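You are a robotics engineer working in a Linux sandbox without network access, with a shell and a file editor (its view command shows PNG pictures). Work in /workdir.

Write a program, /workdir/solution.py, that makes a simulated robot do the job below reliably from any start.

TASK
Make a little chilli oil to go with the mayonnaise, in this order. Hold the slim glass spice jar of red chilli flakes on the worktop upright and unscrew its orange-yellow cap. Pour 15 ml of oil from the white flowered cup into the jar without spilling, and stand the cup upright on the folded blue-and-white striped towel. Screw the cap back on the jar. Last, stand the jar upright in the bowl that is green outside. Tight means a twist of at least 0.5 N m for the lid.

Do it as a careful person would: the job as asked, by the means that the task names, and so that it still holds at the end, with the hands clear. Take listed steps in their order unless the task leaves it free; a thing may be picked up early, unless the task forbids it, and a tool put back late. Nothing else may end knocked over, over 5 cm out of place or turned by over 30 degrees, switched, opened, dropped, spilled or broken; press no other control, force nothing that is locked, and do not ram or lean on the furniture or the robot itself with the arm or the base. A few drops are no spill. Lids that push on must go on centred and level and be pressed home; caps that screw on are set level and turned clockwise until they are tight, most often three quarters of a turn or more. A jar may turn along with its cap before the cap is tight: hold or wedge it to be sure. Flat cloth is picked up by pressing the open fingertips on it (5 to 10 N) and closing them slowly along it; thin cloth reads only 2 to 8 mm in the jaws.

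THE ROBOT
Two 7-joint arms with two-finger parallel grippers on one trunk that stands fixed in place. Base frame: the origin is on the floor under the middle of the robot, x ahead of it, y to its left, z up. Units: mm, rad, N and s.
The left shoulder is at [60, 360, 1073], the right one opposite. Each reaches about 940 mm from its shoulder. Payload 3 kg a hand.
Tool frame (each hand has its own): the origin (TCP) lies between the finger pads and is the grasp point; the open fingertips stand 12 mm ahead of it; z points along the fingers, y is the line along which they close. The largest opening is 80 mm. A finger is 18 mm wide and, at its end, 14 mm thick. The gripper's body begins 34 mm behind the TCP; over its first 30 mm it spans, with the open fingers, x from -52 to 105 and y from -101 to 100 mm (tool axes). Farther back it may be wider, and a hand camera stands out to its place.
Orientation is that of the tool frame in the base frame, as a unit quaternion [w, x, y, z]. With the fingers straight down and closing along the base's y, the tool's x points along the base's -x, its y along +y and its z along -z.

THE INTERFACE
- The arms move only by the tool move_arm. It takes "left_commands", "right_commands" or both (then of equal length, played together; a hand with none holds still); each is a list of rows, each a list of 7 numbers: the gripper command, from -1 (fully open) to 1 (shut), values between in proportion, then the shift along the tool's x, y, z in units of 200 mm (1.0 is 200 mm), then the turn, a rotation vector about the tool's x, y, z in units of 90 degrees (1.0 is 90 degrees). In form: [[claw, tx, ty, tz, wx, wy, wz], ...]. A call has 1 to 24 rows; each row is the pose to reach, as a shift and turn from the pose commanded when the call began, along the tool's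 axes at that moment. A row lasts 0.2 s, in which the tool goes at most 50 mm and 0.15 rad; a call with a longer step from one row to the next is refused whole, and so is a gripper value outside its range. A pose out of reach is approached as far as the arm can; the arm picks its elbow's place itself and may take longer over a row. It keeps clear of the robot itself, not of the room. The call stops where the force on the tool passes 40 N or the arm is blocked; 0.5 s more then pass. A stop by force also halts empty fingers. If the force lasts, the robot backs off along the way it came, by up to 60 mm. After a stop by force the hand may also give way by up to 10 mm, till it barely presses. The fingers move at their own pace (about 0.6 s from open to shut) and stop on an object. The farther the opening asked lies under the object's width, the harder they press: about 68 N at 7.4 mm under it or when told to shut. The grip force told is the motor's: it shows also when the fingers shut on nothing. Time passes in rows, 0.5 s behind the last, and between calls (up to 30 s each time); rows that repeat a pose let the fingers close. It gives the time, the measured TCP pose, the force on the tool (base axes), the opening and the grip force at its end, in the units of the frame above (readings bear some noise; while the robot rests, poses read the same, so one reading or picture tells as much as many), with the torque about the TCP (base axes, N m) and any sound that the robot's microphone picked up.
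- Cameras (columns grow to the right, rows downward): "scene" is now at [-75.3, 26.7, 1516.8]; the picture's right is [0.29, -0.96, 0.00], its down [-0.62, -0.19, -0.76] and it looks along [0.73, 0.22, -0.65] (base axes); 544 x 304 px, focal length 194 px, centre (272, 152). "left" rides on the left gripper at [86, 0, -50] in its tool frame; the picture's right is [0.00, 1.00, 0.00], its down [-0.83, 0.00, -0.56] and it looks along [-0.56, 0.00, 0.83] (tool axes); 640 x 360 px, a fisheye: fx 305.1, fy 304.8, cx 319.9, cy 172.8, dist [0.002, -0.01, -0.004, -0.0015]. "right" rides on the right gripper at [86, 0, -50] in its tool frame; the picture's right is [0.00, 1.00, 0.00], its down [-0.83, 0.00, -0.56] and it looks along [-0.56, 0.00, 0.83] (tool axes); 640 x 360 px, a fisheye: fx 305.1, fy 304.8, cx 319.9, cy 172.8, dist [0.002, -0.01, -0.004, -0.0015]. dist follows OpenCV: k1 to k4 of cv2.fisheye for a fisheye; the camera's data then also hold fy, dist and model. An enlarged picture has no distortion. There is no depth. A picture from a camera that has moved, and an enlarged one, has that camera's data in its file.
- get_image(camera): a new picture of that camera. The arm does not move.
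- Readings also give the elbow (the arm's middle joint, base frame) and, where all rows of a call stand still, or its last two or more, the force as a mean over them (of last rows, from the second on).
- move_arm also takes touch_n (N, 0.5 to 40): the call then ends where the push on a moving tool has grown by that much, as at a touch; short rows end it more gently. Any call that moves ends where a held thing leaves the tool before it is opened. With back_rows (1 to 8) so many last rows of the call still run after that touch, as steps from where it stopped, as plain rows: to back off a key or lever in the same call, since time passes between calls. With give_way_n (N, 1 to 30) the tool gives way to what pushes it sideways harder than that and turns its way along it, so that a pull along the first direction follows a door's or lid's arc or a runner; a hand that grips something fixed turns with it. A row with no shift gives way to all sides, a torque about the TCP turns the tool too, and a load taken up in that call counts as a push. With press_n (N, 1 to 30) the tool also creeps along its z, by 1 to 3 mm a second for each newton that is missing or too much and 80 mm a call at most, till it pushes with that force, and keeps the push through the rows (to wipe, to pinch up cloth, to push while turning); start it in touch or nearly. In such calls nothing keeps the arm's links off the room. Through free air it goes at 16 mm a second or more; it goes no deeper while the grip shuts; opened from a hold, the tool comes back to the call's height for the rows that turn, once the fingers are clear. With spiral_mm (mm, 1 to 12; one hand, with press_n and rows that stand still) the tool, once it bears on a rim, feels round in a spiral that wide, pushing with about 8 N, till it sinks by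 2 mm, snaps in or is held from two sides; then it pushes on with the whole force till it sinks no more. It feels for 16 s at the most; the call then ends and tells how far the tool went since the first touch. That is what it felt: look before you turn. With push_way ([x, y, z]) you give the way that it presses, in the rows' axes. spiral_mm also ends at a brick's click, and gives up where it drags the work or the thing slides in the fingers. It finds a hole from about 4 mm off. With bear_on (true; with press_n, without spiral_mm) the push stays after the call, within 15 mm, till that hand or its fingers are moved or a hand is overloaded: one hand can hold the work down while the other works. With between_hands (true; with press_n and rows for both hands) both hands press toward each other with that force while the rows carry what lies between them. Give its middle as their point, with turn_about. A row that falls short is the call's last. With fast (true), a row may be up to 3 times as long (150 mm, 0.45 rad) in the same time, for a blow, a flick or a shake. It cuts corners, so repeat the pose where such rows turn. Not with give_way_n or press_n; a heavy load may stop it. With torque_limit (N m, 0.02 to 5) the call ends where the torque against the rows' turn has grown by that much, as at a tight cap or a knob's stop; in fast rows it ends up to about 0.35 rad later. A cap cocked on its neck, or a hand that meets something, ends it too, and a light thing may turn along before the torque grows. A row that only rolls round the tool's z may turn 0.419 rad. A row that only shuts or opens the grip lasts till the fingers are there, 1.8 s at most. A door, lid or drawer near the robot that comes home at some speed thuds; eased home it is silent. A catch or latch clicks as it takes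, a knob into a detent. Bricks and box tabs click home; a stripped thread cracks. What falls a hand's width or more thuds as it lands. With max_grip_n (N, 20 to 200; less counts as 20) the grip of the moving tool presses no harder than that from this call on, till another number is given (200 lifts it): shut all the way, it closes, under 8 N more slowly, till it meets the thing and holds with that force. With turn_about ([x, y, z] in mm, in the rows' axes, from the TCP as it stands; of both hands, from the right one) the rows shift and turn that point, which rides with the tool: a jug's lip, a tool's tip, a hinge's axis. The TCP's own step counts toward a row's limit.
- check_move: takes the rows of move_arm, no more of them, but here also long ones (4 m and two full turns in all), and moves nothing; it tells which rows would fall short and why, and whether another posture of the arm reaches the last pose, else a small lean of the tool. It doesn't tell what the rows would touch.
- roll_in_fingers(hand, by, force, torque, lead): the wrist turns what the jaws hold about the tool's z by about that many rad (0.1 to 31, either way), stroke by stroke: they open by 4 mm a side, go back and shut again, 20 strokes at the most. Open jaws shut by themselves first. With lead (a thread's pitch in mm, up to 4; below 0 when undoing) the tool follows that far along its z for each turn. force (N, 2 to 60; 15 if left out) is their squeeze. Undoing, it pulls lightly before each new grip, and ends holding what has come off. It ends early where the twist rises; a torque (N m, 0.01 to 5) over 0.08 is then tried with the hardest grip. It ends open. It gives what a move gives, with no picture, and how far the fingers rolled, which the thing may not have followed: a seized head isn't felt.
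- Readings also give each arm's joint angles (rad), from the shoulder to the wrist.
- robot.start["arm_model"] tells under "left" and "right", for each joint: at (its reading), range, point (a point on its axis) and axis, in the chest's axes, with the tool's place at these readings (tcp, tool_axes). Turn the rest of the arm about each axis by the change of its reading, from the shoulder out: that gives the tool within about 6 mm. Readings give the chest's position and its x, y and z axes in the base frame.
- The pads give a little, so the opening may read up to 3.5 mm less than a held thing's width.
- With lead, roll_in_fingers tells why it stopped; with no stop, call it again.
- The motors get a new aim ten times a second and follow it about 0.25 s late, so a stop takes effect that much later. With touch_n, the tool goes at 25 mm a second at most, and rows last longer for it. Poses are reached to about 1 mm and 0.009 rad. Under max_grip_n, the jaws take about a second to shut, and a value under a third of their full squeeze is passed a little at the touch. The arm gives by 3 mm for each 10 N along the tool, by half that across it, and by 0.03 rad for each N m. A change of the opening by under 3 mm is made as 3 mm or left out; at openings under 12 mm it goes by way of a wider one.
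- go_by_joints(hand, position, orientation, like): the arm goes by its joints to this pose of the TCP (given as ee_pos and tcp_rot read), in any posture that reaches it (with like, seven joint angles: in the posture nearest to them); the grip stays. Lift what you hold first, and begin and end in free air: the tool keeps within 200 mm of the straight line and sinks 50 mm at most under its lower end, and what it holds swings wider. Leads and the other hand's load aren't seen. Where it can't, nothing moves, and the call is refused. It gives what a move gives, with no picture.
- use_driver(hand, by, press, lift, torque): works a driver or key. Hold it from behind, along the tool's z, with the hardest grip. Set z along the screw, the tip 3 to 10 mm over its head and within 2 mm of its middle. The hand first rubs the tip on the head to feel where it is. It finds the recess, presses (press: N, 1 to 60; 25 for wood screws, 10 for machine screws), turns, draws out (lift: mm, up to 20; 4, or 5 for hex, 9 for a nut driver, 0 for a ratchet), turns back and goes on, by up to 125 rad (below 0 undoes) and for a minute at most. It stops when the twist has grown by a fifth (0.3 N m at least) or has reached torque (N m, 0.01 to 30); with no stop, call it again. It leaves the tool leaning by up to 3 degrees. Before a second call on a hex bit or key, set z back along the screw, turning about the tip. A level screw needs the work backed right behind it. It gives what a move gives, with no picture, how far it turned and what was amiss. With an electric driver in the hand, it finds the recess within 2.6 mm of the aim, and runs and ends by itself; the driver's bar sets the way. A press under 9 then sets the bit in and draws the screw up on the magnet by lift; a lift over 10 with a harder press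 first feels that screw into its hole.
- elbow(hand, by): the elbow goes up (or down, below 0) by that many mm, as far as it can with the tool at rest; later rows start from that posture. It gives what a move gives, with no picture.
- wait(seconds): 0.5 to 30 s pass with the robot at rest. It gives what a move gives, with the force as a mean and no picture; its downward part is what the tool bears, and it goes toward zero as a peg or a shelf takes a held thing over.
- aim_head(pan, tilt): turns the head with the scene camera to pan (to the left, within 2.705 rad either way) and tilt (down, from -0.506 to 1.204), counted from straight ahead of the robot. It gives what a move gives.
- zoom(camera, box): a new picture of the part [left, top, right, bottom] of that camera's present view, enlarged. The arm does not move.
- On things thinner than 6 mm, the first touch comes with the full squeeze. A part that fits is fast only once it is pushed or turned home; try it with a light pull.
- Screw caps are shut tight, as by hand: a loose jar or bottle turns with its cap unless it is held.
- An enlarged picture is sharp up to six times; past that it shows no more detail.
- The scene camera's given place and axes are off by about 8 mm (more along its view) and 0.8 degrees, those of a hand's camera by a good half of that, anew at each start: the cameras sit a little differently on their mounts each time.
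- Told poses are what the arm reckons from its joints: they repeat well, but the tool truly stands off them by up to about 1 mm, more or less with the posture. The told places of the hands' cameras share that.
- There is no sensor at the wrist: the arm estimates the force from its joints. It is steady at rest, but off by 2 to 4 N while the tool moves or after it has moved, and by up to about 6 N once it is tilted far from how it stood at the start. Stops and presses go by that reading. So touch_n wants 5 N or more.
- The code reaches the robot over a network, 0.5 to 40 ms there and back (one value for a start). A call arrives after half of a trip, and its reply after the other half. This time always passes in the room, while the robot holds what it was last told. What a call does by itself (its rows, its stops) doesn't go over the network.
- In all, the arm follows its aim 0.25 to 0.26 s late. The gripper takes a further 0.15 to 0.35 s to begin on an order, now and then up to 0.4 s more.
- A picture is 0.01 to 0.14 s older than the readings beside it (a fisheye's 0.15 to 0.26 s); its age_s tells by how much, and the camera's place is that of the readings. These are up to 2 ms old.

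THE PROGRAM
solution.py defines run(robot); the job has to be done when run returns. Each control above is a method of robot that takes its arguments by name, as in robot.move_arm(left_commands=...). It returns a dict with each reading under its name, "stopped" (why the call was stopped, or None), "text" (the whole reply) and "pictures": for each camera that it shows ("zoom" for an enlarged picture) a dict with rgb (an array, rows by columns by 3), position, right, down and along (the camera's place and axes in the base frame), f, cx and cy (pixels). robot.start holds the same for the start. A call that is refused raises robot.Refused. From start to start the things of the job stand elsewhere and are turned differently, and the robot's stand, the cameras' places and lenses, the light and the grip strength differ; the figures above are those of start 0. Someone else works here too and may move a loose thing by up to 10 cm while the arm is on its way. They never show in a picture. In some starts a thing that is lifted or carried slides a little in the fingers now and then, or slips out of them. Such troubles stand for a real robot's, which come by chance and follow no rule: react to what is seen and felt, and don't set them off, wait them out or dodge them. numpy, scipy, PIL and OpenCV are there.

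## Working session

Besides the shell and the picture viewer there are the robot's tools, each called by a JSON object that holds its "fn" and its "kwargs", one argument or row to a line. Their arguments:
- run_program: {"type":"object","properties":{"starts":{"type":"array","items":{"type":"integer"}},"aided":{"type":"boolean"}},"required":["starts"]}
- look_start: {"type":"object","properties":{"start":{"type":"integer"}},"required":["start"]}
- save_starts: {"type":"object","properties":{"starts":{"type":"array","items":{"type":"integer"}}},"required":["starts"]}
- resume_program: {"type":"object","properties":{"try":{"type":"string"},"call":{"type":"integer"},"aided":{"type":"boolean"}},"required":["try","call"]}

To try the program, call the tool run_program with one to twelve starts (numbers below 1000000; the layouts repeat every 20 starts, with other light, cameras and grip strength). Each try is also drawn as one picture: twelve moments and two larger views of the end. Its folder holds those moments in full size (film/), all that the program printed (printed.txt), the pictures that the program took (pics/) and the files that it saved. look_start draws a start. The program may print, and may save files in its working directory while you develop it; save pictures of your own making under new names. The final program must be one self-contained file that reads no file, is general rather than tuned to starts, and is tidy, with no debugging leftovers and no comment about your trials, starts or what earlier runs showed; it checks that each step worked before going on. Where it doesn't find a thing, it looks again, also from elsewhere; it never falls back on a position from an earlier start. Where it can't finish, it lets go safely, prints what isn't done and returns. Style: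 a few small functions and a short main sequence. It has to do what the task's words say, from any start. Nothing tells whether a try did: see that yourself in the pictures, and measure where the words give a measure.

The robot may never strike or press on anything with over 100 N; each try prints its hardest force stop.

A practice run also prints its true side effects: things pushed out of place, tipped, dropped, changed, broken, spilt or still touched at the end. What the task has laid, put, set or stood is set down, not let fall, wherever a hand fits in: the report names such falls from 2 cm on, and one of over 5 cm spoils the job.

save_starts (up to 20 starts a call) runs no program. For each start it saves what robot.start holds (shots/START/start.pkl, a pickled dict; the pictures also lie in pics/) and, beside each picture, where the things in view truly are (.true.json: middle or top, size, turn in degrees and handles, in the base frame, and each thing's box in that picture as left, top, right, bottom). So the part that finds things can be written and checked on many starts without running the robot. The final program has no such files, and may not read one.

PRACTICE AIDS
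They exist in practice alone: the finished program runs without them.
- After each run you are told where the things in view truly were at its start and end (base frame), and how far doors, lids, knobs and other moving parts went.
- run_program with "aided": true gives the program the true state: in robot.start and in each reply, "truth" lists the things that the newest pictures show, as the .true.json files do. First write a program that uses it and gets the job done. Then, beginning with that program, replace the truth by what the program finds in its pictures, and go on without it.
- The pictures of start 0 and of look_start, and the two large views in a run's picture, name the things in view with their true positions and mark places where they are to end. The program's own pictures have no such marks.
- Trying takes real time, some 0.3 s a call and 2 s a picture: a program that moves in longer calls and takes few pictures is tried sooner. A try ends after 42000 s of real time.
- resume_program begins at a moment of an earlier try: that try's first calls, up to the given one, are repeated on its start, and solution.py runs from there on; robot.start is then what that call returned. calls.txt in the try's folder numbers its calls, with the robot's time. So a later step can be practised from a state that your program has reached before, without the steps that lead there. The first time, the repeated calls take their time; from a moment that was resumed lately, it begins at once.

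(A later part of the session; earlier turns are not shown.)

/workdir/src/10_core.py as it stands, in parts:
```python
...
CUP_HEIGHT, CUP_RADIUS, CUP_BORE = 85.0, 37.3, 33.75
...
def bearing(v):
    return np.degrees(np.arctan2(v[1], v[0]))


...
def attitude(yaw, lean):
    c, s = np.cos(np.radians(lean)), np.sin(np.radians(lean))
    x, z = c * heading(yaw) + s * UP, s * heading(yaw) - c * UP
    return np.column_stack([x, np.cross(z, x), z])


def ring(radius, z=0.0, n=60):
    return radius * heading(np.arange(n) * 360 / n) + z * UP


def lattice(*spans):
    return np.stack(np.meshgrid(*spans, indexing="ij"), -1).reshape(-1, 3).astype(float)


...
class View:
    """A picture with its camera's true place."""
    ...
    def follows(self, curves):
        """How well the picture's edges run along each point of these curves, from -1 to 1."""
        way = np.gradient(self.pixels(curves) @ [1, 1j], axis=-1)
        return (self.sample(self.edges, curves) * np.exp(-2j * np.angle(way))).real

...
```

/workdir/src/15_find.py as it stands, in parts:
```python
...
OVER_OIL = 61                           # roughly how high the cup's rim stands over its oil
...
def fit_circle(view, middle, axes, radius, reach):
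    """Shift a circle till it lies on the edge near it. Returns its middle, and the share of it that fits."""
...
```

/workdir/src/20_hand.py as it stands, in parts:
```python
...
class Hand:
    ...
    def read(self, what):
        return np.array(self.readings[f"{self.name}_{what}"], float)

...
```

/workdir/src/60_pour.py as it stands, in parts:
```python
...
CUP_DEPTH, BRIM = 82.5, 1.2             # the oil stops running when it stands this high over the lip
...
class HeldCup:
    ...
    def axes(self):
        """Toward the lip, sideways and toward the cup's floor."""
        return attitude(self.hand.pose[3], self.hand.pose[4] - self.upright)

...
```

```bash
cd /workdir && cat src/90_main.py; for s in 46348 79015 81341 80236; do echo == $s; cat runs/059_start$s/printed.txt; ls runs/059_start$s runs/059_start$s/pics | head -30; done
```

```text
# ---------------------------------------------------------------- the job
# Each step can be taken up again from wherever a mishap has left the things.

def open_jar(kitchen):
    if kitchen.jar.state == "tight":
        clear_work_spot(kitchen)
    if kitchen.jar.state != "open":
        grip_jar_and_cap(kitchen, STROKE)
        kitchen.jar.state = "loose"
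        unscrew(kitchen.right)
        clear_hands(kitchen)
        lay_cap_down(kitchen)


def pour_oil(kitchen):
    hand, cup, jar = kitchen.left, kitchen.cup, kitchen.jar
    yaw = take_cup(kitchen)
    held = HeldCup(hand, cup.place)
    kitchen.oil_to_keep = kitchen.oil_to_keep or held.depth - DOSE / ML_PER_MM
    start, beside = raised(hand.pose, LIFT), held.pose(jar.place, yaw, 0, back=50)
    carry(hand, cup, [start, *kitchen.way(hand, cup, start, beside)])
    pours = 0
    for _ in range(6):
        held.gauge()
        missing = (held.depth - kitchen.oil_to_keep) * ML_PER_MM
        if missing < 2:
            print(f"Poured {DOSE - missing:.1f} ml of oil, by the level in the cup.")
            return carry(hand, cup, [held.pose(jar.place, yaw, 0, back=50)])
        carry(hand, cup, [held.pose(jar.place, yaw, 0, back=15)])
        before = jar.place
        if not jar.spot([hand.look()]) or apart(jar.place, before) > 10:
            raise Trouble("the jar is not where it was")
        pours += held.tip(jar.place, yaw, kitchen.oil_to_keep - 0.4 * pours)    # a further pour needs more tilt
    raise Trouble("the oil does not run")


def stand_cup_on_towel(kitchen):
    hand, cup, towel = kitchen.left, kitchen.cup, kitchen.towel
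    if not hand.trail:
        if apart(cup.place, towel.place) < 40:
            return
        take_cup(kitchen)
        carry(hand, cup, [raised(hand.pose, LIFT)])
    start, rim = hand.pose, towel.place + CUP_HEIGHT * UP
    handle = cup.handle - hand.trail[0][3]
    ends = [posed(rim, rim[2] - POURING_GRIP, start[3] + turn, start[4]) for turn in (0, -30, 30, -60, 60, -90, 90)]
    ends.sort(key=lambda end: -min(room(kitchen.work_poses, cup.bulk(rim, end[3] + handle)), 15))
    end = next((end for end in ends if room([end, backed(end, 60)], kitchen.others(cup)) > 10
                and hand.can(start, raised(end, LIFT), end, backed(end, 60))), None)
    if end is None:
        raise Trouble("the cup cannot be brought to the towel")
    carry(hand, cup, [*kitchen.way(hand, cup, start, raised(end, LIFT - TOWEL_HEIGHT))[:-1], raised(end, LIFT)])
    if not towel_is_under(hand, towel):
        raise Trouble("the towel is not where it was")
    set_down(hand, end)
    let_go(hand)
    cup.handle = end[3] + handle
    confirm(hand, cup, rim)


def shut_jar(kitchen):
    if kitchen.jar.state == "open":
        put_cap_on(kitchen)
    grip_jar_and_cap(kitchen, -STROKE)
    turn = tighten(kitchen.right, kitchen.left)
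    clear_hands(kitchen)
    if turn < 170:
        open_jar(kitchen)
        raise Trouble("the cap sat askew")
    kitchen.jar.state = "tight"


def stand_jar_in_bowl(kitchen):
    jar, bowl = kitchen.jar, kitchen.bowl
    if apart(jar.place, bowl.place) < 30:
        return
    height, over = TOP + GRIP_CAP, BOWL_HEIGHT + 18 - BOWL_FLOOR
    hand, start, end = take_from_above(kitchen, jar, height, at(bowl.place, height + BOWL_FLOOR), lift=over)
    beside = posed(bowl.place + 125 * unit(at(start, 0) - at(end, 0)), start[2] + LIFT, *end[3:])
    carry(hand, jar, [raised(start, LIFT), *kitchen.way(hand, jar, raised(start, LIFT), beside),
                      raised(beside, end[2] + over - beside[2]), raised(end, over)])
    before = bowl.place
    if not bowl.spot([hand.look()]):
        raise Trouble("the bowl is not where it was")
    end = moved(end, bowl.place - before)
    carry(hand, jar, [raised(end, over), raised(end, 25)])
    set_down(hand, end)
    let_go(hand)
    confirm(hand, jar, bowl.place)


def persist(kitchen, step, tries=8):
    """Do a step; after a mishap let go, look at everything again and take it up anew. True once it is done."""
    for attempt in range(tries):
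        try:
            if attempt:
                kitchen.survey()
                if kitchen.jar.state == "fallen":
                    stand_jar_up(kitchen)
            step(kitchen)
            return True
        except (Trouble, ValueError) as trouble:
            print(f"{step.__name__}: {trouble}")
            with suppress(Trouble):
                clear_hands(kitchen)
    return False


def run(robot):
    kitchen = Kitchen(robot)
    steps = [Kitchen.survey, open_jar, pour_oil, stand_cup_on_towel, shut_jar, stand_jar_in_bowl]
    while steps and persist(kitchen, steps[0]):
        steps.pop(0)
    print("Not done: " + ", ".join(step.__name__.replace("_", " ") for step in steps) if steps else "All done.")
== 46348
Poured 18.9 ml of oil, by the level in the cup.
All done.
runs/059_start46348:
calls.txt
film
film.png
pics
printed.txt
solution.py

runs/059_start46348/pics:
000_left.json
000_left.png
000_right.json
000_right.png
000_scene.json
000_scene.png
002_right.json
002_right.png
004_left.json
004_left.png
007_right.json
007_right.png
009_left.json
009_left.png
029_left.json
029_left.png
046_left.json
046_left.png
067_left.json
067_left.png
076_right.json
== 79015
Poured 17.9 ml of oil, by the level in the cup.
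All done.
runs/059_start79015:
calls.txt
film
film.png
pics
printed.txt
solution.py

runs/059_start79015/pics:
000_left.json
000_left.png
000_right.json
000_right.png
000_scene.json
000_scene.png
002_right.json
002_right.png
004_left.json
004_left.png
007_right.json
007_right.png
009_left.json
009_left.png
019_left.json
019_left.png
037_left.json
037_left.png
058_left.json
058_left.png
067_right.json
== 81341
Poured 13.5 ml of oil, by the level in the cup.
All done.
runs/059_start81341:
calls.txt
film
film.png
pics
printed.txt
solution.py

runs/059_start81341/pics:
000_left.json
000_left.png
000_right.json
000_right.png
000_scene.json
000_scene.png
002_right.json
002_right.png
004_left.json
004_left.png
007_right.json
007_right.png
009_left.json
009_left.png
032_left.json
032_left.png
041_right.json
041_right.png
099_right.json
099_right.png
109_right.json
== 80236
Poured 16.3 ml of oil, by the level in the cup.
All done.
runs/059_start80236:
calls.txt
film
film.png
pics
printed.txt
solution.py

runs/059_start80236/pics:
000_left.json
000_left.png
000_right.json
000_right.png
000_scene.json
000_scene.png
002_right.json
002_right.png
004_left.json
004_left.png
007_right.json
007_right.png
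009_left.json
009_left.png
038_left.json
038_left.png
057_left.json
057_left.png
078_left.json
078_left.png
087_right.json
```

```bash
cd /workdir && cat src/10_core.py src/20_hand.py
```

```text
"""Chilli oil: open the spice jar, pour 15 ml of oil into it, shut it and stand it in the bowl.

Lengths are in mm, angles in degrees. A hand's attitude is given by its yaw (the bearing of its
camera side) and its lean about the closing line: 0 is straight down, positive lifts the camera.
"""
from contextlib import suppress
from functools import cached_property
from itertools import product

import cv2
import numpy as np
from scipy import ndimage
from scipy.optimize import least_squares
from scipy.spatial.transform import Rotation

TOP = 900.0                             # height of the worktop
JAR_HEIGHT, JAR_RADIUS, NECK_RADIUS, NECK_BORE = 100.0, 21.5, 16.3, 14.15
CAP_HEIGHT, CAP_RADIUS, CAP_SEAT = 18.0, 19.5, 85.0
CUP_HEIGHT, CUP_RADIUS, CUP_BORE = 85.0, 37.3, 33.75
BOWL_HEIGHT, BOWL_RADIUS, BOWL_FLOOR = 68.0, 74.0, 8.0
TOWEL_HEIGHT, TOWEL_SIDE = 17.0, 160.0
GRIP_JAR, GRIP_CAP = 63.0, CAP_SEAT + 7         # heights of the fingers on the jar and on its cap
UP = np.array([0.0, 0.0, 1.0])

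# Ranges of hue, saturation and value, with the worktop as white.
COLOURS = {
    "yellow": ((38, 56), (0.5, 1), (0.6, 9)),
    "sheen": ((38, 70), (0.13, 1), (0.95, 9)),
    "red": ((-15, 18), (0.45, 1), (0.15, 9)),
    "reddish": ((-15, 18), (0.28, 1), (0.15, 9)),
    "olive": ((35, 75), (0.3, 1), (0.1, 0.55)),
    "green": ((62, 160), (0.08, 1), (0.15, 9)),
    "cream": ((25, 75), (0.05, 0.3), (0.6, 9)),
    "blue": ((208, 232), (0.3, 1), (0.25, 9)),
    "dim": ((-40, 320), (0, 1), (0, 0.6)),
    "pale": ((-40, 320), (0, 0.2), (0.55, 9)),
}


class Trouble(Exception):
    """A step could not be done."""


# ---------------------------------------------------------------- geometry

def heading(angle):
    angle = np.radians(angle)
    return np.stack([np.cos(angle), np.sin(angle), np.zeros_like(angle)], -1)


def bearing(v):
    return np.degrees(np.arctan2(v[1], v[0]))


def wrap(angle):
    return (angle + 180) % 360 - 180


def unit(v):
    return v / np.linalg.norm(v, axis=-1, keepdims=True)


def at(place, z):
    return np.array([place[0], place[1], z], float)


def apart(a, b):
    return np.linalg.norm(np.asarray(a)[..., :2] - np.asarray(b)[..., :2], axis=-1)


def attitude(yaw, lean):
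    c, s = np.cos(np.radians(lean)), np.sin(np.radians(lean))
    x, z = c * heading(yaw) + s * UP, s * heading(yaw) - c * UP
    return np.column_stack([x, np.cross(z, x), z])


def ring(radius, z=0.0, n=60):
    return radius * heading(np.arange(n) * 360 / n) + z * UP


def lattice(*spans):
    return np.stack(np.meshgrid(*spans, indexing="ij"), -1).reshape(-1, 3).astype(float)


# ---------------------------------------------------------------- pictures

class View:
    """A picture with its camera's true place."""

    def __init__(self, picture, shift=0.0):
        self.rgb = picture["rgb"]
        self.origin = np.asarray(picture["position"]) + shift
        self.axes = np.column_stack([picture[k] for k in ("right", "down", "along")])
        self.focal = np.array([picture["f"], picture.get("fy", picture["f"])])
        self.centre = np.array([picture["cx"], picture["cy"]])
        self.dist = picture["dist"] if picture.get("model") == "fisheye" else None
        self.size = np.array(self.rgb.shape[1::-1])

    def stretch(self, angle):
        return 1 + sum(k * angle ** (2 * i + 2) for i, k in enumerate(self.dist))

    def pixels(self, points):
        v = (np.asarray(points) - self.origin) @ self.axes
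        if self.dist is None:
            return self.centre + self.focal * v[..., :2] / np.maximum(v[..., 2:], 1e-3)
        r = np.maximum(np.linalg.norm(v[..., :2], axis=-1, keepdims=True), 1e-9)
        angle = np.minimum(np.arctan2(r, v[..., 2:]), 1.3)
        return self.centre + self.focal * v[..., :2] / r * angle * self.stretch(angle)

    def rays(self, pixels):
        v = (np.asarray(pixels) - self.centre) / self.focal
        r = np.maximum(np.linalg.norm(v, axis=-1, keepdims=True), 1e-9)
        angle = np.arctan(r) if self.dist is None else r / self.stretch(r / self.stretch(r))
        return np.concatenate([v / r * np.sin(angle), np.cos(angle)], -1) @ self.axes.T

    def on_level(self, pixels, z):
        rays = self.rays(pixels)
        return self.origin + rays * (z - self.origin[2]) / np.minimum(rays[..., 2:], -1e-3)

    def sample(self, image, points):
        """The image's values where these points show; 0 outside the picture."""
        return ndimage.map_coordinates(image * 1.0, np.moveaxis(self.pixels(points), -1, 0)[::-1], order=1)

    @cached_property
    def hsv(self):
        rgb = cv2.GaussianBlur(self.rgb.astype(np.float32), (0, 0), 0.7)
        pale = rgb[(rgb.min(2) > 0.7 * rgb.max(2)) & (rgb.min(2) > 50)]
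        white = np.percentile(pale if len(pale) else rgb + 1, 70, axis=0).astype(np.float32)
        hsv = cv2.cvtColor(rgb / white, cv2.COLOR_RGB2HSV)
        hsv[..., 0] = (hsv[..., 0] + 40) % 360 - 40
        return hsv

    def mask(self, colour):
        low, high = np.transpose(COLOURS[colour])
        return ((self.hsv >= low) & (self.hsv <= high)).all(-1)

    @cached_property
    def edges(self):
        """Each pixel's edge as a complex number: twice its direction, and up to 1 in size."""
        shade = np.log(self.rgb.mean(2) + 20)
        slope = sum(part * ndimage.gaussian_filter(shade, 0.9, order) for part, order in ((1, (1, 0)), (-1j, (0, 1))))
        return slope ** 2 / (abs(slope) ** 2 + 0.012 ** 2)

    def follows(self, curves):
        """How well the picture's edges run along each point of these curves, from -1 to 1."""
        way = np.gradient(self.pixels(curves) @ [1, 1j], axis=-1)
        return (self.sample(self.edges, curves) * np.exp(-2j * np.angle(way))).real

    def trace(self, curve, reach):
        """The rays to the sharpest edge that runs within so many pixels of a curve."""
        middle = self.pixels(curve)
        across = unit(np.gradient(middle, axis=0))[:, ::-1] * [1, -1]
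        pixels = middle[:, None] + np.arange(-reach, reach, 0.2)[:, None] * across[:, None]
        shade = ndimage.map_coordinates(np.log(self.rgb[..., 2] + 40.0), pixels.T[::-1], order=1, mode="nearest").T
        sharpest = abs(ndimage.gaussian_filter(shade, (1.5, 5), (0, 1))).argmax(1)
        return self.rays(pixels[range(len(curve)), sharpest][((middle > reach) & (middle < self.size - reach)).all(1)])


def blobs(mask, least):
    """The pixels of each patch of a mask, the largest first."""
    labels, _ = ndimage.label(mask, np.ones((3, 3)))
    sizes = np.bincount(labels.ravel())
    return [np.argwhere(labels == k)[:, ::-1] for k in np.argsort(-sizes) if k and sizes[k] >= least]


# ---------------------------------------------------------------- the hands

CLEAR = TOP + 190                       # a height at which a hand passes over the things of the job
PADS = np.array([(-2, -46, 4), (-2, 46, 4)])    # the middles of the open fingers' dark pads, in tool axes
ELBOW_UP = [0, -0.6, 0, 2.2, 0, 1.5, 0]         # from this posture on, the wrist stays high over the worktop


class Hand:
    """One arm with its gripper and camera."""

    def __init__(self, robot, name, readings):
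        self.robot, self.name, self.readings = robot, name, readings
        self.side = 1 if name == "left" else -1
        self.shoulder = np.array([60, 360 * self.side, 1073])
        self.claw = -1.0
        self.yaw = 180.0
        self.lens = np.zeros(3)         # how far the camera sits from its told place, in tool axes
        self.brightest = 0.0
        self.trail = []                 # the poses through which it has carried what it holds
        self.barred = []                # poses that it did not get through to
        self.calibrate(View(readings["pictures"][name]))

    def call(self, tool, **arguments):
        try:
            reply = getattr(self.robot, tool)(**arguments)
        except self.robot.Refused as refusal:
            raise Trouble(f"the {self.name} arm refused: {refusal}") from None
        self.readings.update(reply)
        return reply

    def read(self, what):
        return np.array(self.readings[f"{self.name}_{what}"], float)

    @property
    def place(self):
        return self.read("ee_pos")

    @property
    def axes(self):
        return Rotation.from_quat(np.roll(self.read("tcp_rot"), -1)).as_matrix()

    @property
    def pose(self):
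        """Place, yaw and lean. The yaw is counted on from the last one, so the wrist never winds up."""
        x, y, z = self.axes.T
        self.yaw += wrap(bearing(y) + 90 - self.yaw)
        return np.r_[self.place, self.yaw, np.degrees(np.arctan2(x[2], -z[2]))]

    def rows(self, poses):
        axes, place = self.axes, self.place
        return [[self.claw, *(axes.T @ (pose[:3] - place) / 200).tolist(),
                 *(Rotation.from_matrix(axes.T @ attitude(*pose[3:])).as_rotvec(degrees=True) / 90).tolist()]
                for pose in poses]

    def follow(self, poses, **limits):
        """Go through these poses, one a row. True if nothing stopped the hand."""
        poses = [*poses, poses[-1], poses[-1]]
        for first in range(0, len(poses), 24):
            part = poses[first:first + 24]
            reply = self.call("move_arm", **{self.name + "_commands": self.rows(part)}, **limits)
            if np.abs(self.pose - part[-1]).max() > 8 or reply["stopped"]:
                return False
        return True

    def move(self, goal, speed=200.0, spin=35.0, **limits):
        """Go straight to a pose. True if nothing stopped the hand."""
        start = self.pose
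        way = goal - start
        steps = int(np.ceil(5 * max(np.linalg.norm(way[:3]) / speed, np.hypot(*way[3:]) / spin, 0.1)))
        marks = np.convolve(np.ones(steps), [1, 1] if steps > 2 else [1]).cumsum()
        return self.follow(start + np.outer(marks / marks[-1], way), **limits)

    def route(self, goal):
        """Up, over and down to a pose."""
        start, top = self.pose, max(CLEAR, min(self.place[2], goal[2]))
        if np.abs(goal - start).max() < 30:
            return [goal]
        legs = [raised(pose, top - pose[2]) for pose in (start, goal) if pose[2] < top - 1]
        return [*legs, goal]

    def can(self, first, *further):
        """Whether the arm could, with reach to spare, travel to a pose, go on through further ones and rise."""
        if any(np.abs(first - pose).max() < 9 for pose in self.barred):
            return False
        poses, last = [self.pose], further[-1]
        for goal in (*self.route(first), *further, raised(last, max(CLEAR - last[2], 0))):
            goal = moved(goal, 10 * unit(goal[:3] - self.shoulder))
            steps = int(np.hypot(*(goal - poses[-1])[3:]) // 60) + 1
            poses += list(np.linspace(poses[-1], goal, steps + 1)[1:])
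        verdict = self.robot.check_move(**{self.name + "_commands": self.rows(poses[1:])})
        return "every row is in reach" in verdict["text"]

    def travel(self, goal):
        for pose in self.route(goal):
            if not self.move(pose):
                self.barred.append(goal)
                raise Trouble(f"the {self.name} hand did not get through")

    def park(self):
        """Withdraw, and bring the elbow back up. An arm that sticks in free air goes by its joints."""
        home = np.array([420, 400 * self.side, TOP + 320, 180, 0])
        with suppress(Trouble):
            self.travel(home)
        if self.place[2] < CLEAR - 20:
            raise Trouble(f"the {self.name} hand cannot withdraw")
        if apart(self.place, home) > 10 or np.abs(self.read("joint angles") - ELBOW_UP).max() > 0.6:
            self.call("go_by_joints", hand=self.name, like=ELBOW_UP,
                      position=home[:3].tolist(), orientation=[0, 0, 1, 0])
            self.yaw = 180.0

    def grip(self, opening, **limits):
        """Drive the jaws to an opening; returns the one they came to."""
        self.claw = 1 - opening / 40
        self.call("move_arm", **{self.name + "_commands": [[self.claw, 0, 0, 0, 0, 0, 0]]}, **limits)
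        return float(self.read("opening"))

    def look_closely(self, box):
        return View(self.call("zoom", camera=self.name, box=box)["pictures"]["zoom"], self.axes @ self.lens)

    def look(self):
        picture = self.call("get_image", camera=self.name)["pictures"][self.name]
        if self.read("opening") > 79.5:
            self.calibrate(View(picture))
        return View(picture, self.axes @ self.lens)

    def calibrate(self, view):
        """The pads are dark in every picture; the rays to them tell where the camera truly sits."""
        shade = view.rgb.max(2)
        self.brightest = np.maximum(self.brightest, shade / np.percentile(shade[:, 120:520], 85))
        dark = ndimage.binary_fill_holes(ndimage.binary_closing(self.brightest < 0.45, iterations=2))
        patches = blobs(ndimage.binary_opening(dark, np.ones((7, 7))), 1400)
        pads = self.place + PADS @ self.axes.T
        found = [patch for pad in pads for patch in patches if apart(patch.mean(0), view.pixels(pad)) < 50]
        if len(found) == 2 and len(found[0]) < 3400 and abs(len(found[0]) / len(found[1]) - 1) < 0.15:
            rays = [unit(view.rays(patch).mean(0)) for patch in found]
            across = [np.eye(3) - np.outer(ray, ray) for ray in rays]
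            offsets = sum(part @ (pad - view.origin) for part, pad in zip(across, pads))
            self.lens = self.axes.T @ np.linalg.solve(sum(across), offsets)


def posed(place, z, yaw, lean):
    return np.array([place[0], place[1], z, yaw, lean], float)


def raised(pose, by):
    return pose + [0, 0, by, 0, 0]


def moved(pose, by):
    return pose + [by[0], by[1], 0, 0, 0]


def turned(pose, by):
    return pose + [0, 0, 0, by, 0]


def backed(pose, by):
    return pose - by * np.r_[attitude(*pose[3:])[:, 2], 0, 0]
```

```bash
cd /workdir && grep -n "zoom\|wait" runs/059_start46348/calls.txt | cut -c1-200 | head -80; echo; ls runs/059_start46348/pics | grep zoom | tr '\n' ' '; echo; sed -n 1,5p runs/059_start46348/calls.txt | cut -c1-400; cat dev/hooks.py; cat dev/ld.py
```

```text
142:142 228.4 s wait
143:143 228.5 s zoom
150:150 244.0 s wait
151:151 244.0 s zoom
155:155 250.1 s zoom
157:157 253.5 s zoom
159:159 256.9 s zoom
161:161 259.1 s zoom
163:163 261.3 s zoom
165:165 263.5 s zoom
167:167 265.6 s zoom
169:169 267.9 s zoom
171:171 270.1 s zoom
173:173 272.3 s zoom
175:175 274.4 s zoom
177:177 276.7 s zoom
178:178 282.5 s wait
180:180 286.2 s wait
182:182 296.1 s wait
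183:183 296.1 s zoom

171_zoom.json 171_zoom.png 180_zoom.json 180_zoom.png 184_zoom.json 184_zoom.png 186_zoom.json 186_zoom.png 188_zoom.json 188_zoom.png 191_zoom.json 191_zoom.png 193_zoom.json 193_zoom.png 195_zoom.json 195_zoom.png 197_zoom.json 197_zoom.png 199_zoom.json 199_zoom.png 201_zoom.json 201_zoom.png 203_zoom.json 203_zoom.png 206_zoom.json 206_zoom.png 208_zoom.json 208_zoom.png 215_zoom.json 215_zoom.png 
1 2.2 s move_arm
2 2.2 s get_image
3 4.4 s move_arm
4 4.4 s get_image
5 6.4 s move_arm


# ================= dev hooks
import pickle,time,traceback,zlib
def true_places(T):
    T={t['name']:t for t in T}; o={}
    if 'flowered cup' in T: c=T['flowered cup']; o['cup']=np.array(c['centre'])-2.7*heading(c['yaw'])-12.2*heading(c['yaw']+90); o['handle']=c['yaw']+57.5
    for k,n in (('jar','chilli flakes jar'),('towel','folded tea towel'),('bowl','green bowl'),('cap','lid'),('scale','kitchen scale')):
        if n in T: o[k]=np.array(T[n]['centre']); o[k+'_rot']=(T[n].get('yaw'),T[n].get('tilt'))
    return o,T
DEV={'views':[],'truth':[],'seen':{}}
LOG=open('log.txt','w')
def log(*a): print(*a,file=LOG,flush=True)
np.set_printoptions(precision=1,suppress=True,linewidth=200)
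_call=Hand.call
def _mycall(h,tool,**a):
    r=_call(h,tool,**a)
    if 'truth' in r and r.get('pictures'): DEV['truth']=r['truth']; DEV['seen'].update(true_places(r['truth'])[0])
    if tool in('move_arm','wait'):
        st=[f.name for f in traceback.extract_stack()][-6:-1]
        log(f"{h.readings['clock']:.1f}",h.name[0],'/'.join(n for n in st if n not in('follow','move','run','_mycall')),h.pose.round(1),'op',h.read('opening'),'F',h.read('wrist_force'),'Mz',h.read('moment')[2],'q',np.degrees(h.read('joint angles')).round().astype(int),{k:v for k,v in a.items() if 'commands' not in k} or '',('STOP '+str(r['stopped'])) if r['stopped'] else '',[l for l in r['text'].split('\n') if ":" not in l[:22] and l.strip() and "joints allow" not in l] or '')
    return r
Hand.call=_mycall
def rec(h,v):
    T=true_places(h.readings.get('truth',[]))[0]
    DEV['views'].append(dict(v.__dict__,tcp=h.place,tool=h.axes,lens=h.lens,hand=h.name,truth=T,opening=h.read('opening'),step=DEV.get('step'),clock=h.readings['clock'],tag=[f.name for f in traceback.extract_stack()][-4])); v.tool=h.axes; v.hand=h.name; log('  view',len(DEV['views'])-1,{k:T[k] for k in('cap','cap_rot','jar','jar_rot','cup') if k in T}); return v
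_look=Hand.look; Hand.look=lambda h:rec(h,_look(h))
_lc=Hand.look_closely; Hand.look_closely=lambda h,b:rec(h,_lc(h,b))
_spot=Thing.spot
def _myspot(t,views):
    r=_spot(t,views); T=true_places(DEV['truth'])[0] if len(views)==1 else DEV['seen']
    e=(t.place[:3]-T[t.name])@attitude(bearing(views[0].tool[:,1])+90,0) if r and t.name in T else None
    log('  spot',t.name,len(views),t.place if r else 'NOT',getattr(t,'state',getattr(t,'handle','')),'' if e is None else f'err {e[0]:.1f} {e[1]:.1f}')
    return r
Thing.spot=_myspot
_g=HeldCup.gauge
def _myg(c): _g(c); log('  gauge depth %.2f upright %.2f'%(c.depth,c.upright),c.rim); DEV.setdefault('depths',[]).append(round(float(c.depth),2))
HeldCup.gauge=_myg
_p=persist
def persist(k,step,tries=8):
    DEV['step']=step.__name__; log('=====',step.__name__); DEV['k']=k
    try:
        if 'before' in DEV: DEV['before'](k,step.__name__)
        ok=_p(k,step,tries)
    except Exception as e:
        print('CRASH',repr(e),[(f.name,f.lineno) for f in traceback.extract_tb(e.__traceback__)][1:]); ok=False
    if not ok or step.__name__=='stand_jar_in_bowl':
        print('t',round(k.left.readings['clock']),'depths',DEV.get('depths')); dump()
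    return ok
def dump(): pickle.dump({a:b for a,b in DEV.items() if a not in('k','before')},open('data.pkl','wb'))
_call2=Hand.call
def _sounds(h,tool,**a):
    r=_call2(h,tool,**a)
    for l in r['text'].split('\n'):
        if any(w in l for w in('sound','heard','microphone','thud','crack','click')): log('  SOUND',l); print('SOUND',round(h.readings['clock']),l[:80])
    return r
Hand.call=_sounds
_call3=Hand.call
def _leant(h,tool,**a):
    r=_call3(h,tool,**a)
    for l in r['text'].split('\n'):
        if 'leant' in l: print('LEANT',round(h.readings['clock']),l[:70])
    return r
Hand.call=_leant
import pickle,glob,sys,time,numpy as np,cv2
for f in sorted(glob.glob('/workdir/src/[0-9]*.py')): exec(open(f).read())
np.set_printoptions(precision=2, suppress=True, linewidth=200)
def padcal(V,P0=np.array([0,46,2.])):
    v=V[0]
    B=np.max([p.rgb.max(2)/np.percentile(p.rgb.max(2)[:,120:520],85) for p in V],0)
    bl=blobs(ndimage.binary_opening(B<0.45,np.ones((7,7))),500)
    A=[];b=[]
    for side in (-1,1):
        pad=P0*[1,side,1]
        u=v.pixels(v.tcp+v.tool@pad)
        p=min(bl,key=lambda p:np.linalg.norm(p.mean(0)-u))
        d=unit(v.rays(p).mean(0)@v.tool)
        M=np.eye(3)-np.outer(d,d); A.append(M); b.append(M@pad)
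    return np.linalg.lstsq(np.vstack(A),np.hstack(b),rcond=None)[0]-[86,0,-50]
def data(s,run='008',P0=None):
    D=pickle.load(open(f'/workdir/runs/{run}_start{s}/data.pkl','rb'))
    for k,d in D['views'].items():
        v=View.__new__(View); v.__dict__.update(d); D['views'][k]=v
    if P0 is not None:
        for h,names in (('L',['sL','jarL','cupL']),('R',['sR','cupR'])):
            lens=padcal([D['views'][n] for n in names if n in D['views']],P0)
            for n,v in D['views'].items():
                if h in n: v.origin=v.origin+v.tool@lens
    return D
S8=[0,3,4,5,7,9,12,13,17,18]
def grid(ims,cols,w=None,out='/tmp/m.png'):
    ims=[np.ascontiguousarray(i if i.ndim==3 else np.dstack([i]*3)).astype(np.uint8) for i in ims]
    if w: ims=[cv2.resize(i,(w,int(i.shape[0]*w/i.shape[1])),interpolation=cv2.INTER_AREA) for i in ims]
    H=max(i.shape[0] for i in ims); W=max(i.shape[1] for i in ims)
    M=np.zeros((H*((len(ims)+cols-1)//cols),W*cols,3),np.uint8)
    for k,i in enumerate(ims): M[k//cols*H:k//cols*H+i.shape[0],k%cols*W:k%cols*W+i.shape[1]]=i
    cv2.imwrite(out,M[...,::-1])
def draw(im,v,P,col=(255,0,255),k=1):
    for u in v.pixels(P).reshape(-1,2): cv2.circle(im,(int(round((u[0]+.5)*k-.5)),int(round((u[1]+.5)*k-.5))),1,col,-1)
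def views(run):
    D=pickle.load(open(f'/workdir/runs/{run}/data.pkl','rb')); V=[]
    for d in D['views']:
        v=View.__new__(View); v.__dict__.update(d); V.append(v)
    D['views']=V; return D
```

```bash
cd /workdir && cat src/15_find.py | sed -n 1,140p; grep -h "gauge\|tilt" runs/058_start189/log.txt | head -30
```

```text
# ---------------------------------------------------------------- finding things
# Each finder yields places with a score; from 0.55 on, the picture shows the thing there.

OVER_OIL = 61                           # roughly how high the cup's rim stands over its oil
CAP = np.r_[ring(CAP_RADIUS, -9), ring(CAP_RADIUS, 7.5), ring(CAP_RADIUS - 1.2, 9)]


def fit_rim(view, guess, radii, span):
    """The middle of the level rim near the guess, and how well the picture shows it. No edge runs beyond a rim."""
    rim = np.array([ring(radius) for radius in radii])
    far_side = heading(bearing(guess - view.origin) + np.linspace(-50, 50, 12))
    beyond = np.multiply.outer([1.17, 1.29], radii[-1] * far_side)
    best = guess[None]
    for reach, count, weight, keep in ((span, 61, 1, 40), (span / 60, 5, 1, 1), (0.8, 9, 0, 1)):
        steps = np.linspace(-reach, reach, count)
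        middles = (best[:, None] + lattice(steps, steps, [0])).reshape(-1, 1, 1, 3)
        scores = view.follows(middles + rim).mean((1, 2)) - weight * view.follows(middles + beyond).clip(0).mean((1, 2))
        best = middles[np.argsort(-scores)[:keep], 0, 0]
    return best[0], scores.max() / max(view.sample(np.ones(view.size[::-1]), best + rim).mean(), 0.7)


def fit_circle(view, middle, axes, radius, reach):
    """Shift a circle till it lies on the edge near it. Returns its middle, and the share of it that fits."""
    rays, normal = view.trace(middle + ring(radius, n=240) @ axes.T, reach), axes[:, 2]

    def misfit(trial):
        way = trial - view.origin
        return np.linalg.norm(rays * (way @ normal / (rays @ normal))[:, None] - way, axis=1) - radius

    fit = least_squares(misfit, middle, loss="cauchy", f_scale=0.15)
    return fit.x, np.mean(abs(fit.fun) < 0.3)


def fit_outline(view, patch, shape, z):
    """Slide a convex shape along a level till its outline matches the patch. The shape gives its points for a place."""
    ways = ring(1, n=24)[:, :2].T
    seen = (patch @ ways).max(0) + 0.5

    def misfit(trial):
        return (view.pixels(shape(at(trial, z))) @ ways).max(0) - seen + trial[2]

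    fit = least_squares(misfit, [*view.on_level(patch.mean(0), z)[:2], 0], loss="soft_l1", f_scale=0.7)
    blur = max(abs(fit.x[2]) - 1, 0)
    return at(fit.x, z), 1 - 4 * (2 * np.abs(fit.fun).mean() + blur) / np.sqrt(len(patch) / np.pi)


def find_cap(view, foot):
    yellow, sheen, glare = view.mask("yellow"), view.mask("sheen"), view.rgb[..., 1] > 244
    for mask in (yellow, yellow | sheen, yellow | sheen | glare):
        for patch in blobs(ndimage.binary_propagation(yellow, mask=mask), 120)[:4]:
            yield fit_outline(view, patch, lambda middle: middle + CAP, foot + CAP_HEIGHT / 2)


def find_fallen_jar(view):
    """Its place is where the fingers hold it, followed by the bearing of its cap."""
    red = np.concatenate([np.empty((0, 2)), *blobs(view.mask("reddish"), 25)])
    flakes = view.on_level(red, TOP + JAR_RADIUS)
    outline = np.r_[CAP + (CAP_SEAT + 9) * UP, ring(JAR_RADIUS - 1, 72), ring(JAR_RADIUS - 1, 4)] - GRIP_JAR * UP
    for patch in blobs(view.mask("yellow"), 120)[:4]:
        cap = view.on_level(patch.mean(0), TOP + JAR_RADIUS)
        near = apart(flakes, cap) < JAR_HEIGHT + 15
        for way in bearing(cap - flakes[near].mean(0)) + np.arange(-12, 13, 3) if near.sum() > 100 else ():
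            lying = outline @ attitude(way, 90).T
            place, score = fit_outline(view, np.r_[patch, red[near]], lambda middle: middle + lying, cap[2])
            yield np.r_[place, way], score


def find_mouth(view):
    flakes = ndimage.binary_dilation(view.mask("red"), iterations=2)
    for patch in blobs(flakes, 150)[:3]:
        guess = at(view.on_level(patch.mean(0), TOP + 60), TOP + JAR_HEIGHT)
        place, score = fit_rim(view, guess, (NECK_BORE, NECK_RADIUS), 24)
        yield place, score * min(1.15, 2.3 * view.sample(flakes, at(place, TOP + 66) + ring(10)).mean())


def oil_outline(view, surface):
    """The points that bound the oil as it shows through the cup's mouth."""
    points = surface + np.r_[ring(CUP_BORE, n=180), ring(CUP_BORE, OVER_OIL, n=180)]
    sight = view.origin - points
    off = apart(points + sight * (OVER_OIL + 2 * (surface - points)[:, 2:]) / sight[:, 2:], surface)
    return points[off <= max(off.min(), CUP_BORE)]


def find_cup(view, towel, last):
    """By its rim; from close by also by its oil, since glare may hide a white rim."""
    def rim_over(place):
        return at(place, TOP + CUP_HEIGHT + TOWEL_HEIGHT * (towel is not None and apart(place, towel) < 85))

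    if last is not None:
        place, score = fit_rim(view, rim_over(last), (CUP_BORE, CUP_RADIUS), 20)
        yield place, 1.5 * score
    olive = view.mask("olive")
    for patch in blobs(olive, 40)[:3]:
        yield fit_rim(view, rim_over(view.on_level(patch.mean(0), TOP + 30)), (CUP_BORE, CUP_RADIUS), 42)
    for patch in blobs(ndimage.binary_dilation(olive, iterations=10, mask=view.mask("dim")), 2000)[:1]:
        rim = rim_over(view.on_level(patch.mean(0), TOP + 30))[2]
        place, score = fit_outline(view, patch, lambda surface: oil_outline(view, surface), rim - OVER_OIL)
        yield at(place, rim), min(score, 0.56)


def find_bowl(view, last):
    green = ndimage.binary_dilation(view.mask("green"), iterations=2)
    insides = blobs(ndimage.binary_opening(view.mask("cream"), iterations=3), 700)[:3]
    for guess in [view.on_level(patch.mean(0), TOP + 55) for patch in insides] + [last] * (last is not None):
        place, score = fit_rim(view, at(guess, TOP + BOWL_HEIGHT), (BOWL_RADIUS,), 45)
        yield place, score * min(1.25, 5 * view.sample(green, place + ring(BOWL_RADIUS)).mean())


def find_towel(view):
    stripes = view.mask("blue")
    for patch in blobs(ndimage.binary_dilation(stripes, iterations=12), 1500)[:2]:
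        points = view.on_level(patch[stripes[patch[:, 1], patch[:, 0]]], TOP + TOWEL_HEIGHT)
        middle, sides, _ = cv2.minAreaRect(points[:, :2].astype(np.float32))
        yield at(middle, TOP + TOWEL_HEIGHT), 1 - np.abs(np.subtract(sides, TOWEL_SIDE)).sum() / 70


def find_handle(views, rim):
    """The bearing of the cup's handle: the pictures' edges must run along both sides of its bow."""
    angles, arc = np.arange(0, 360, 2.0), np.radians(np.linspace(-60, 80, 24))[:, None]
    bow = rim + heading(angles)[:, None] * (45 + 21.5 * np.cos(arc)) + (22 * np.sin(arc) - 31.5) * UP
    total = np.zeros(len(angles))
    for view in views:
        sight = view.origin - bow
        aside = 4.3 * unit(np.cross(np.gradient(bow, axis=1), sight))
        shown = apart(bow + sight * (rim - bow)[..., 2:] / sight[..., 2:], rim) > CUP_RADIUS + 3
        scores = ((view.follows(bow + aside) + view.follows(bow - aside)) * shown).sum(1) / (shown.sum(1) + 4)
        total += ndimage.maximum_filter1d(scores, 3, mode="wrap")
    return angles[total.argmax()]


def bare_worktop(view):
    """The largest pale patch that no edge cuts."""
    plain = ndimage.binary_opening(view.mask("pale") & (abs(view.edges) < 0.7), np.ones((5, 5)))
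    bare = np.zeros_like(plain)
    for patch in blobs(plain, 1)[:1]:
        bare[patch[:, 1], patch[:, 0]] = True
    return ndimage.binary_closing(bare, iterations=5)


def front_edge(views):
193.6 l __init__/_myg/gauge/_leant/_sounds [465.4   0.5 973.1 247.9  44.1] op 74.2 F [ 0.   2.1 -0.7] Mz -0.13 q [ 12   7  19 130  57  52  59] {'seconds': 4}  
  gauge depth 24.41 upright 44.78 [ 8.9 -0.1 -8.7]
209.8 l pour_oil/_myg/gauge/_leant/_sounds [735.8 179.9 998.9 234.9  44.2] op 74.2 F [-0.4  1.9 -3.1] Mz -0.12 q [ 0 48  8 60 32 95 58] {'seconds': 4}  
  gauge depth 24.45 upright 44.09 [ 8.9  0.2 -8.9]
258.2 l pour_oil/_myg/gauge/_leant/_sounds [716.4 152.5 999.9 235.1  44.3] op 74.2 F [ 1.2  1.6 -2.3] Mz -0.16 q [ 1 43  8 69 33 91 57] {'seconds': 4}  
  gauge depth 19.88 upright 44.13 [ 8.8  0.1 -8.9]
```

```bash
cd /workdir && cat runs/059_start46348/pics/171_zoom.json; cat > /tmp/g1.py <<'E'
exec(open('/workdir/dev/ld.py').read())
import json,os
from PIL import Image
CAM=np.column_stack([[0,1,0],[-0.83,0,-0.56],[-0.56,0,0.83]])
def load(f):
    j=json.load(open(f)); j['rgb']=np.array(Image.open(f[:-5]+'.png').convert('RGB')); return j
for d in sorted(glob.glob('/workdir/runs/059_*')):
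    zs=sorted(glob.glob(d+'/pics/*_zoom.json'))
    print(d[-12:],[ (os.path.basename(z)[:3], round(float(np.degrees(np.arcsin(-json.load(open(z))['along'][2]))),1)) for z in zs])
E
python3 /tmp/g1.py | cut -c1-520
```

```text
{"position": [759.4, -104.0, 1069.2], "right": [0.5021, -0.8648, -0.0001], "down": [-0.8518, -0.4945, -0.1729], "along": [0.1495, 0.0869, -0.9849], "f": 487.3, "cx": 319.6, "cy": 241.4, "age_s": 0.159}9_start13783 [('212', 80.3), ('248', 80.1), ('257', 80.2), ('262', 80.0), ('264', 59.8), ('266', 39.7), ('268', 39.1), ('270', 37.9), ('272', 36.7), ('274', 36.2), ('276', 35.1), ('279', 33.7), ('281', 33.0), ('283', 32.2), ('290', 80.2)]
9_start24905 [('232', 80.0), ('241', 80.2), ('246', 80.3), ('248', 60.6), ('250', 40.5), ('252', 39.2), ('254', 38.1), ('257', 36.9), ('259', 36.1), ('261', 34.9), ('263', 33.7), ('265', 33.1), ('267', 32.2), ('269', 31.9), ('276', 80.3)]
9_start35126 [('165', 80.4), ('170', 80.4), ('174', 79.5), ('177', 59.7), ('179', 39.8), ('181', 38.2), ('183', 37.5), ('185', 36.3), ('188', 35.5), ('190', 34.2), ('192', 33.3), ('194', 32.4), ('196', 31.6), ('198', 31.2), ('205', 80.8)]
9_start46348 [('171', 80.0), ('180', 79.8), ('184', 80.4), ('186', 60.0), ('188', 40.2), ('191', 39.0), ('193', 38.1), ('195', 37.3), ('197', 35.9), ('199', 35.3), ('201', 34.0), ('203', 33.6), ('206', 33.1), ('208', 32.8), ('215', 80.2)]
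9_start57570 [('161', 80.5), ('168', 80.9), ('172', 79.7), ('174', 59.4), ('176', 39.5), ('179', 35.2), ('181', 34.3), ('183', 33.5), ('185', 32.1), ('187', 31.6), ('189', 30.5), ('191', 29.4), ('194', 28.2), ('196', 28.2), ('198', 27.7), ('205', 80.4)]
9_start68793 [('135', 80.0), ('145', 80.2), ('150', 79.9), ('152', 60.1), ('154', 40.0), ('157', 36.9), ('159', 36.1), ('161', 35.0), ('163', 34.2), ('165', 33.3), ('167', 32.1), ('170', 31.1), ('172', 30.0), ('174', 30.0), ('176', 29.6), ('183', 79.9)]
9_start70120 [('183', 79.6), ('194', 80.0), ('198', 80.3), ('201', 60.4), ('203', 40.2), ('205', 37.6), ('207', 36.5), ('209', 35.1), ('211', 34.3), ('214', 33.2), ('216', 32.4), ('218', 31.1), ('220', 30.3), ('222', 29.8), ('229', 79.8)]
9_start79015 [('161', 80.3), ('170', 80.3), ('174', 80.0), ('176', 59.7), ('178', 39.8), ('181', 39.0), ('183', 38.0), ('185', 36.8), ('187', 35.7), ('189', 34.9), ('191', 33.9), ('193', 33.0), ('196', 32.5), ('198', 31.7), ('205', 80.4)]
9_start80236 [('185', 80.5), ('194', 80.5), ('198', 79.6), ('200', 59.6), ('202', 39.4), ('205', 38.5), ('207', 37.6), ('209', 36.4), ('211', 35.6), ('213', 34.4), ('215', 33.6), ('217', 32.4), ('220', 32.2), ('222', 31.9), ('224', 31.6), ('231', 80.6)]
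9_start81341 [('136', 80.2), ('146', 79.9), ('151', 80.0), ('153', 60.1), ('155', 39.8), ('158', 37.1), ('160', 35.9), ('162', 35.1), ('164', 34.0), ('166', 32.9), ('168', 32.3), ('171', 30.9), ('173', 30.4), ('175', 29.8), ('182', 80.2)]
9_start91458 [('315', 80.3), ('323', 80.8), ('327', 79.8), ('329', 59.5), ('332', 39.7), ('334', 38.4), ('336', 37.8), ('338', 36.7), ('340', 35.6), ('342', 34.5), ('344', 33.9), ('346', 32.8), ('348', 32.2), ('351', 31.6), ('358', 80.2)]
9_start92562 [('197', 80.5), ('204', 80.6), ('209', 79.0), ('211', 59.3), ('213', 39.3), ('215', 37.6), ('217', 36.3), ('219', 35.6), ('222', 34.5), ('224', 33.5), ('226', 32.5), ('228', 31.2), ('230', 30.9), ('232', 30.5), ('234', 30.0), ('241', 80.6)]
```

```bash
cd /workdir && cat > /tmp/g2.py <<'E'
exec(open('/workdir/dev/ld.py').read())
import json,os
from PIL import Image
a=np.radians(34)
CAM=np.column_stack([[0,1,0],[-np.cos(a),0,-np.sin(a)],[-np.sin(a),0,np.cos(a)]])
def load(f):
    j=json.load(open(f)); j['rgb']=np.array(Image.open(f[:-5]+'.png').convert('RGB')); return j
def gauge(f):
    v=View(load(f)); T=v.axes@CAM.T; tcp=v.origin-T@[86,0,-50]
    best=None
    ax=attitude(bearing(T[:,1])+90,0)
    near=tcp+T@[8.9,0,-8.8]
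    slides=lattice(np.arange(-12,12.1,.5),np.arange(-8,8.1,.5),np.arange(-12,12,1.))
    mids=near+slides@ax.T
    rims=np.array([ring(CUP_BORE,n=24),ring(CUP_RADIUS,n=24)])@ax.T
    sc=v.follows(mids[:,None,None]+rims).mean((1,2))
    rim,rs=fit_circle(v,mids[sc.argmax()],ax,CUP_BORE,6)
    oil,os_=fit_circle(v,rim+OVER_OIL*ax[:,2],np.eye(3),CUP_BORE,30)
    return v,rim,oil,rs,os_,CUP_DEPTH-np.linalg.norm(oil-rim),T.T@(rim-tcp),np.degrees(np.arctan2((oil-rim)@ax[:,0],(rim-oil)[2]))
if __name__=='__main__':
  for d in sorted(glob.glob('/workdir/runs/059_*')):
    zs=sorted(glob.glob(d+'/pics/*_zoom.json'))
    ang=lambda z: np.degrees(np.arcsin(-json.load(open(z))['along'][2]))
    print(d[-12:],open(d+'/printed.txt').read().split('Poured')[1][:6],'tilt',round(100-ang(zs[-2]),1))
    for z in (zs[0],zs[1],zs[-1]):
        v,rim,oil,rs,os_,dep,r,sk=gauge(z); print('    ',os.path.basename(z)[:3],'depth %.2f shares %.2f %.2f skew %.1f'%(dep,rs,os_,sk),r)
E
python3 /tmp/g2.py
```

```text
9_start13783  14.7  tilt 67.8
     212 depth 23.76 shares 1.00 1.00 skew -0.7 [ 6.78  5.26 -3.69]
     248 depth 23.79 shares 1.00 1.00 skew -0.7 [ 7.32  5.3  -3.77]
     290 depth 19.24 shares 1.00 0.96 skew -0.9 [ 8.07  5.36 -2.92]
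9_start24905  14.6  tilt 68.1
     232 depth 23.23 shares 1.00 1.00 skew -0.1 [ 10.38   7.38 -10.47]
     241 depth 23.20 shares 1.00 0.97 skew -0.3 [ 10.37   7.41 -10.51]
     276 depth 18.73 shares 0.99 0.97 skew -0.5 [ 10.34   7.41 -10.52]
9_start35126  14.4  tilt 68.8
     165 depth 23.00 shares 0.79 0.88 skew -0.6 [ 13.55   0.45 -21.73]
     170 depth 22.99 shares 0.91 0.97 skew -0.5 [ 13.58   0.48 -21.77]
     205 depth 18.54 shares 0.93 0.97 skew -0.9 [ 13.55   0.49 -21.8 ]
9_start46348  18.9  tilt 67.2
     171 depth 24.57 shares 0.98 0.96 skew -0.6 [ 5.65 -0.53 -1.8 ]
     180 depth 24.64 shares 0.99 0.97 skew -0.4 [ 5.61 -0.5  -1.77]
     215 depth 18.77 shares 0.99 0.97 skew -0.8 [ 5.61 -0.52 -1.85]
9_start57570  14.8  tilt 72.3
     161 depth 19.23 shares 0.98 0.93 skew -0.4 [ 15.76  -2.74 -10.97]
     168 depth 19.26 shares 0.95 0.96 skew -0.7 [ 15.7   -2.66 -10.97]
     205 depth 14.64 shares 1.00 0.96 skew -0.4 [ 15.74  -2.69 -10.98]
9_start68793  14.8  tilt 70.4
     135 depth 20.86 shares 1.00 1.00 skew -0.3 [  9.7    4.7  -13.32]
     145 depth 20.83 shares 1.00 0.95 skew -0.4 [  9.7    4.71 -13.37]
     183 depth 16.32 shares 1.00 0.96 skew -0.2 [  9.68   4.68 -13.34]
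9_start70120  14.8  tilt 70.2
     183 depth 20.25 shares 0.99 0.98 skew 0.1 [ 3.45 -1.52 -5.17]
     194 depth 20.24 shares 0.99 0.97 skew -0.3 [ 3.45 -1.52 -5.22]
     229 depth 15.68 shares 1.00 0.97 skew -0.1 [ 3.42 -1.49 -5.18]
9_start79015  17.9  tilt 68.3
     161 depth 24.07 shares 0.94 0.97 skew -0.2 [ 6.51 -1.62 -5.  ]
     170 depth 24.08 shares 0.99 0.99 skew -0.2 [ 6.5  -1.62 -5.03]
     205 depth 18.58 shares 0.97 1.00 skew -0.5 [ 6.5  -1.67 -5.04]
9_start80236  16.3  tilt 68.4
     185 depth 23.80 shares 0.87 0.96 skew -0.3 [ 9.59 -3.04 -6.97]
     194 depth 23.84 shares 0.99 0.96 skew -0.3 [ 9.56 -3.07 -7.  ]
     231 depth 18.70 shares 0.93 0.97 skew -0.5 [ 9.52 -3.03 -6.99]
9_start81341  13.5  tilt 70.2
     136 depth 20.78 shares 0.99 0.95 skew -0.8 [ 6.3   0.57 -3.33]
     146 depth 20.88 shares 1.00 0.97 skew -0.5 [ 7.32  0.4  -2.27]
     182 depth 16.62 shares 1.00 0.97 skew -0.8 [ 7.35  0.46 -2.32]
9_start91458  16.0  tilt 68.4
     315 depth 23.80 shares 1.00 0.98 skew -0.0 [ 6.65 -3.64 -6.74]
     323 depth 23.77 shares 0.99 1.00 skew -0.5 [ 6.64 -3.68 -6.79]
     358 depth 18.89 shares 1.00 1.00 skew 0.0 [ 6.58 -3.67 -6.72]
9_start92562  14.4  tilt 70.0
     197 depth 22.07 shares 0.96 1.00 skew -0.2 [ 8.34  2.16 -8.23]
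     204 depth 22.06 shares 1.00 1.00 skew -0.2 [ 8.34  2.11 -8.23]
     241 depth 17.63 shares 1.00 1.00 skew 0.0 [ 8.32  2.25 -8.2 ]
```

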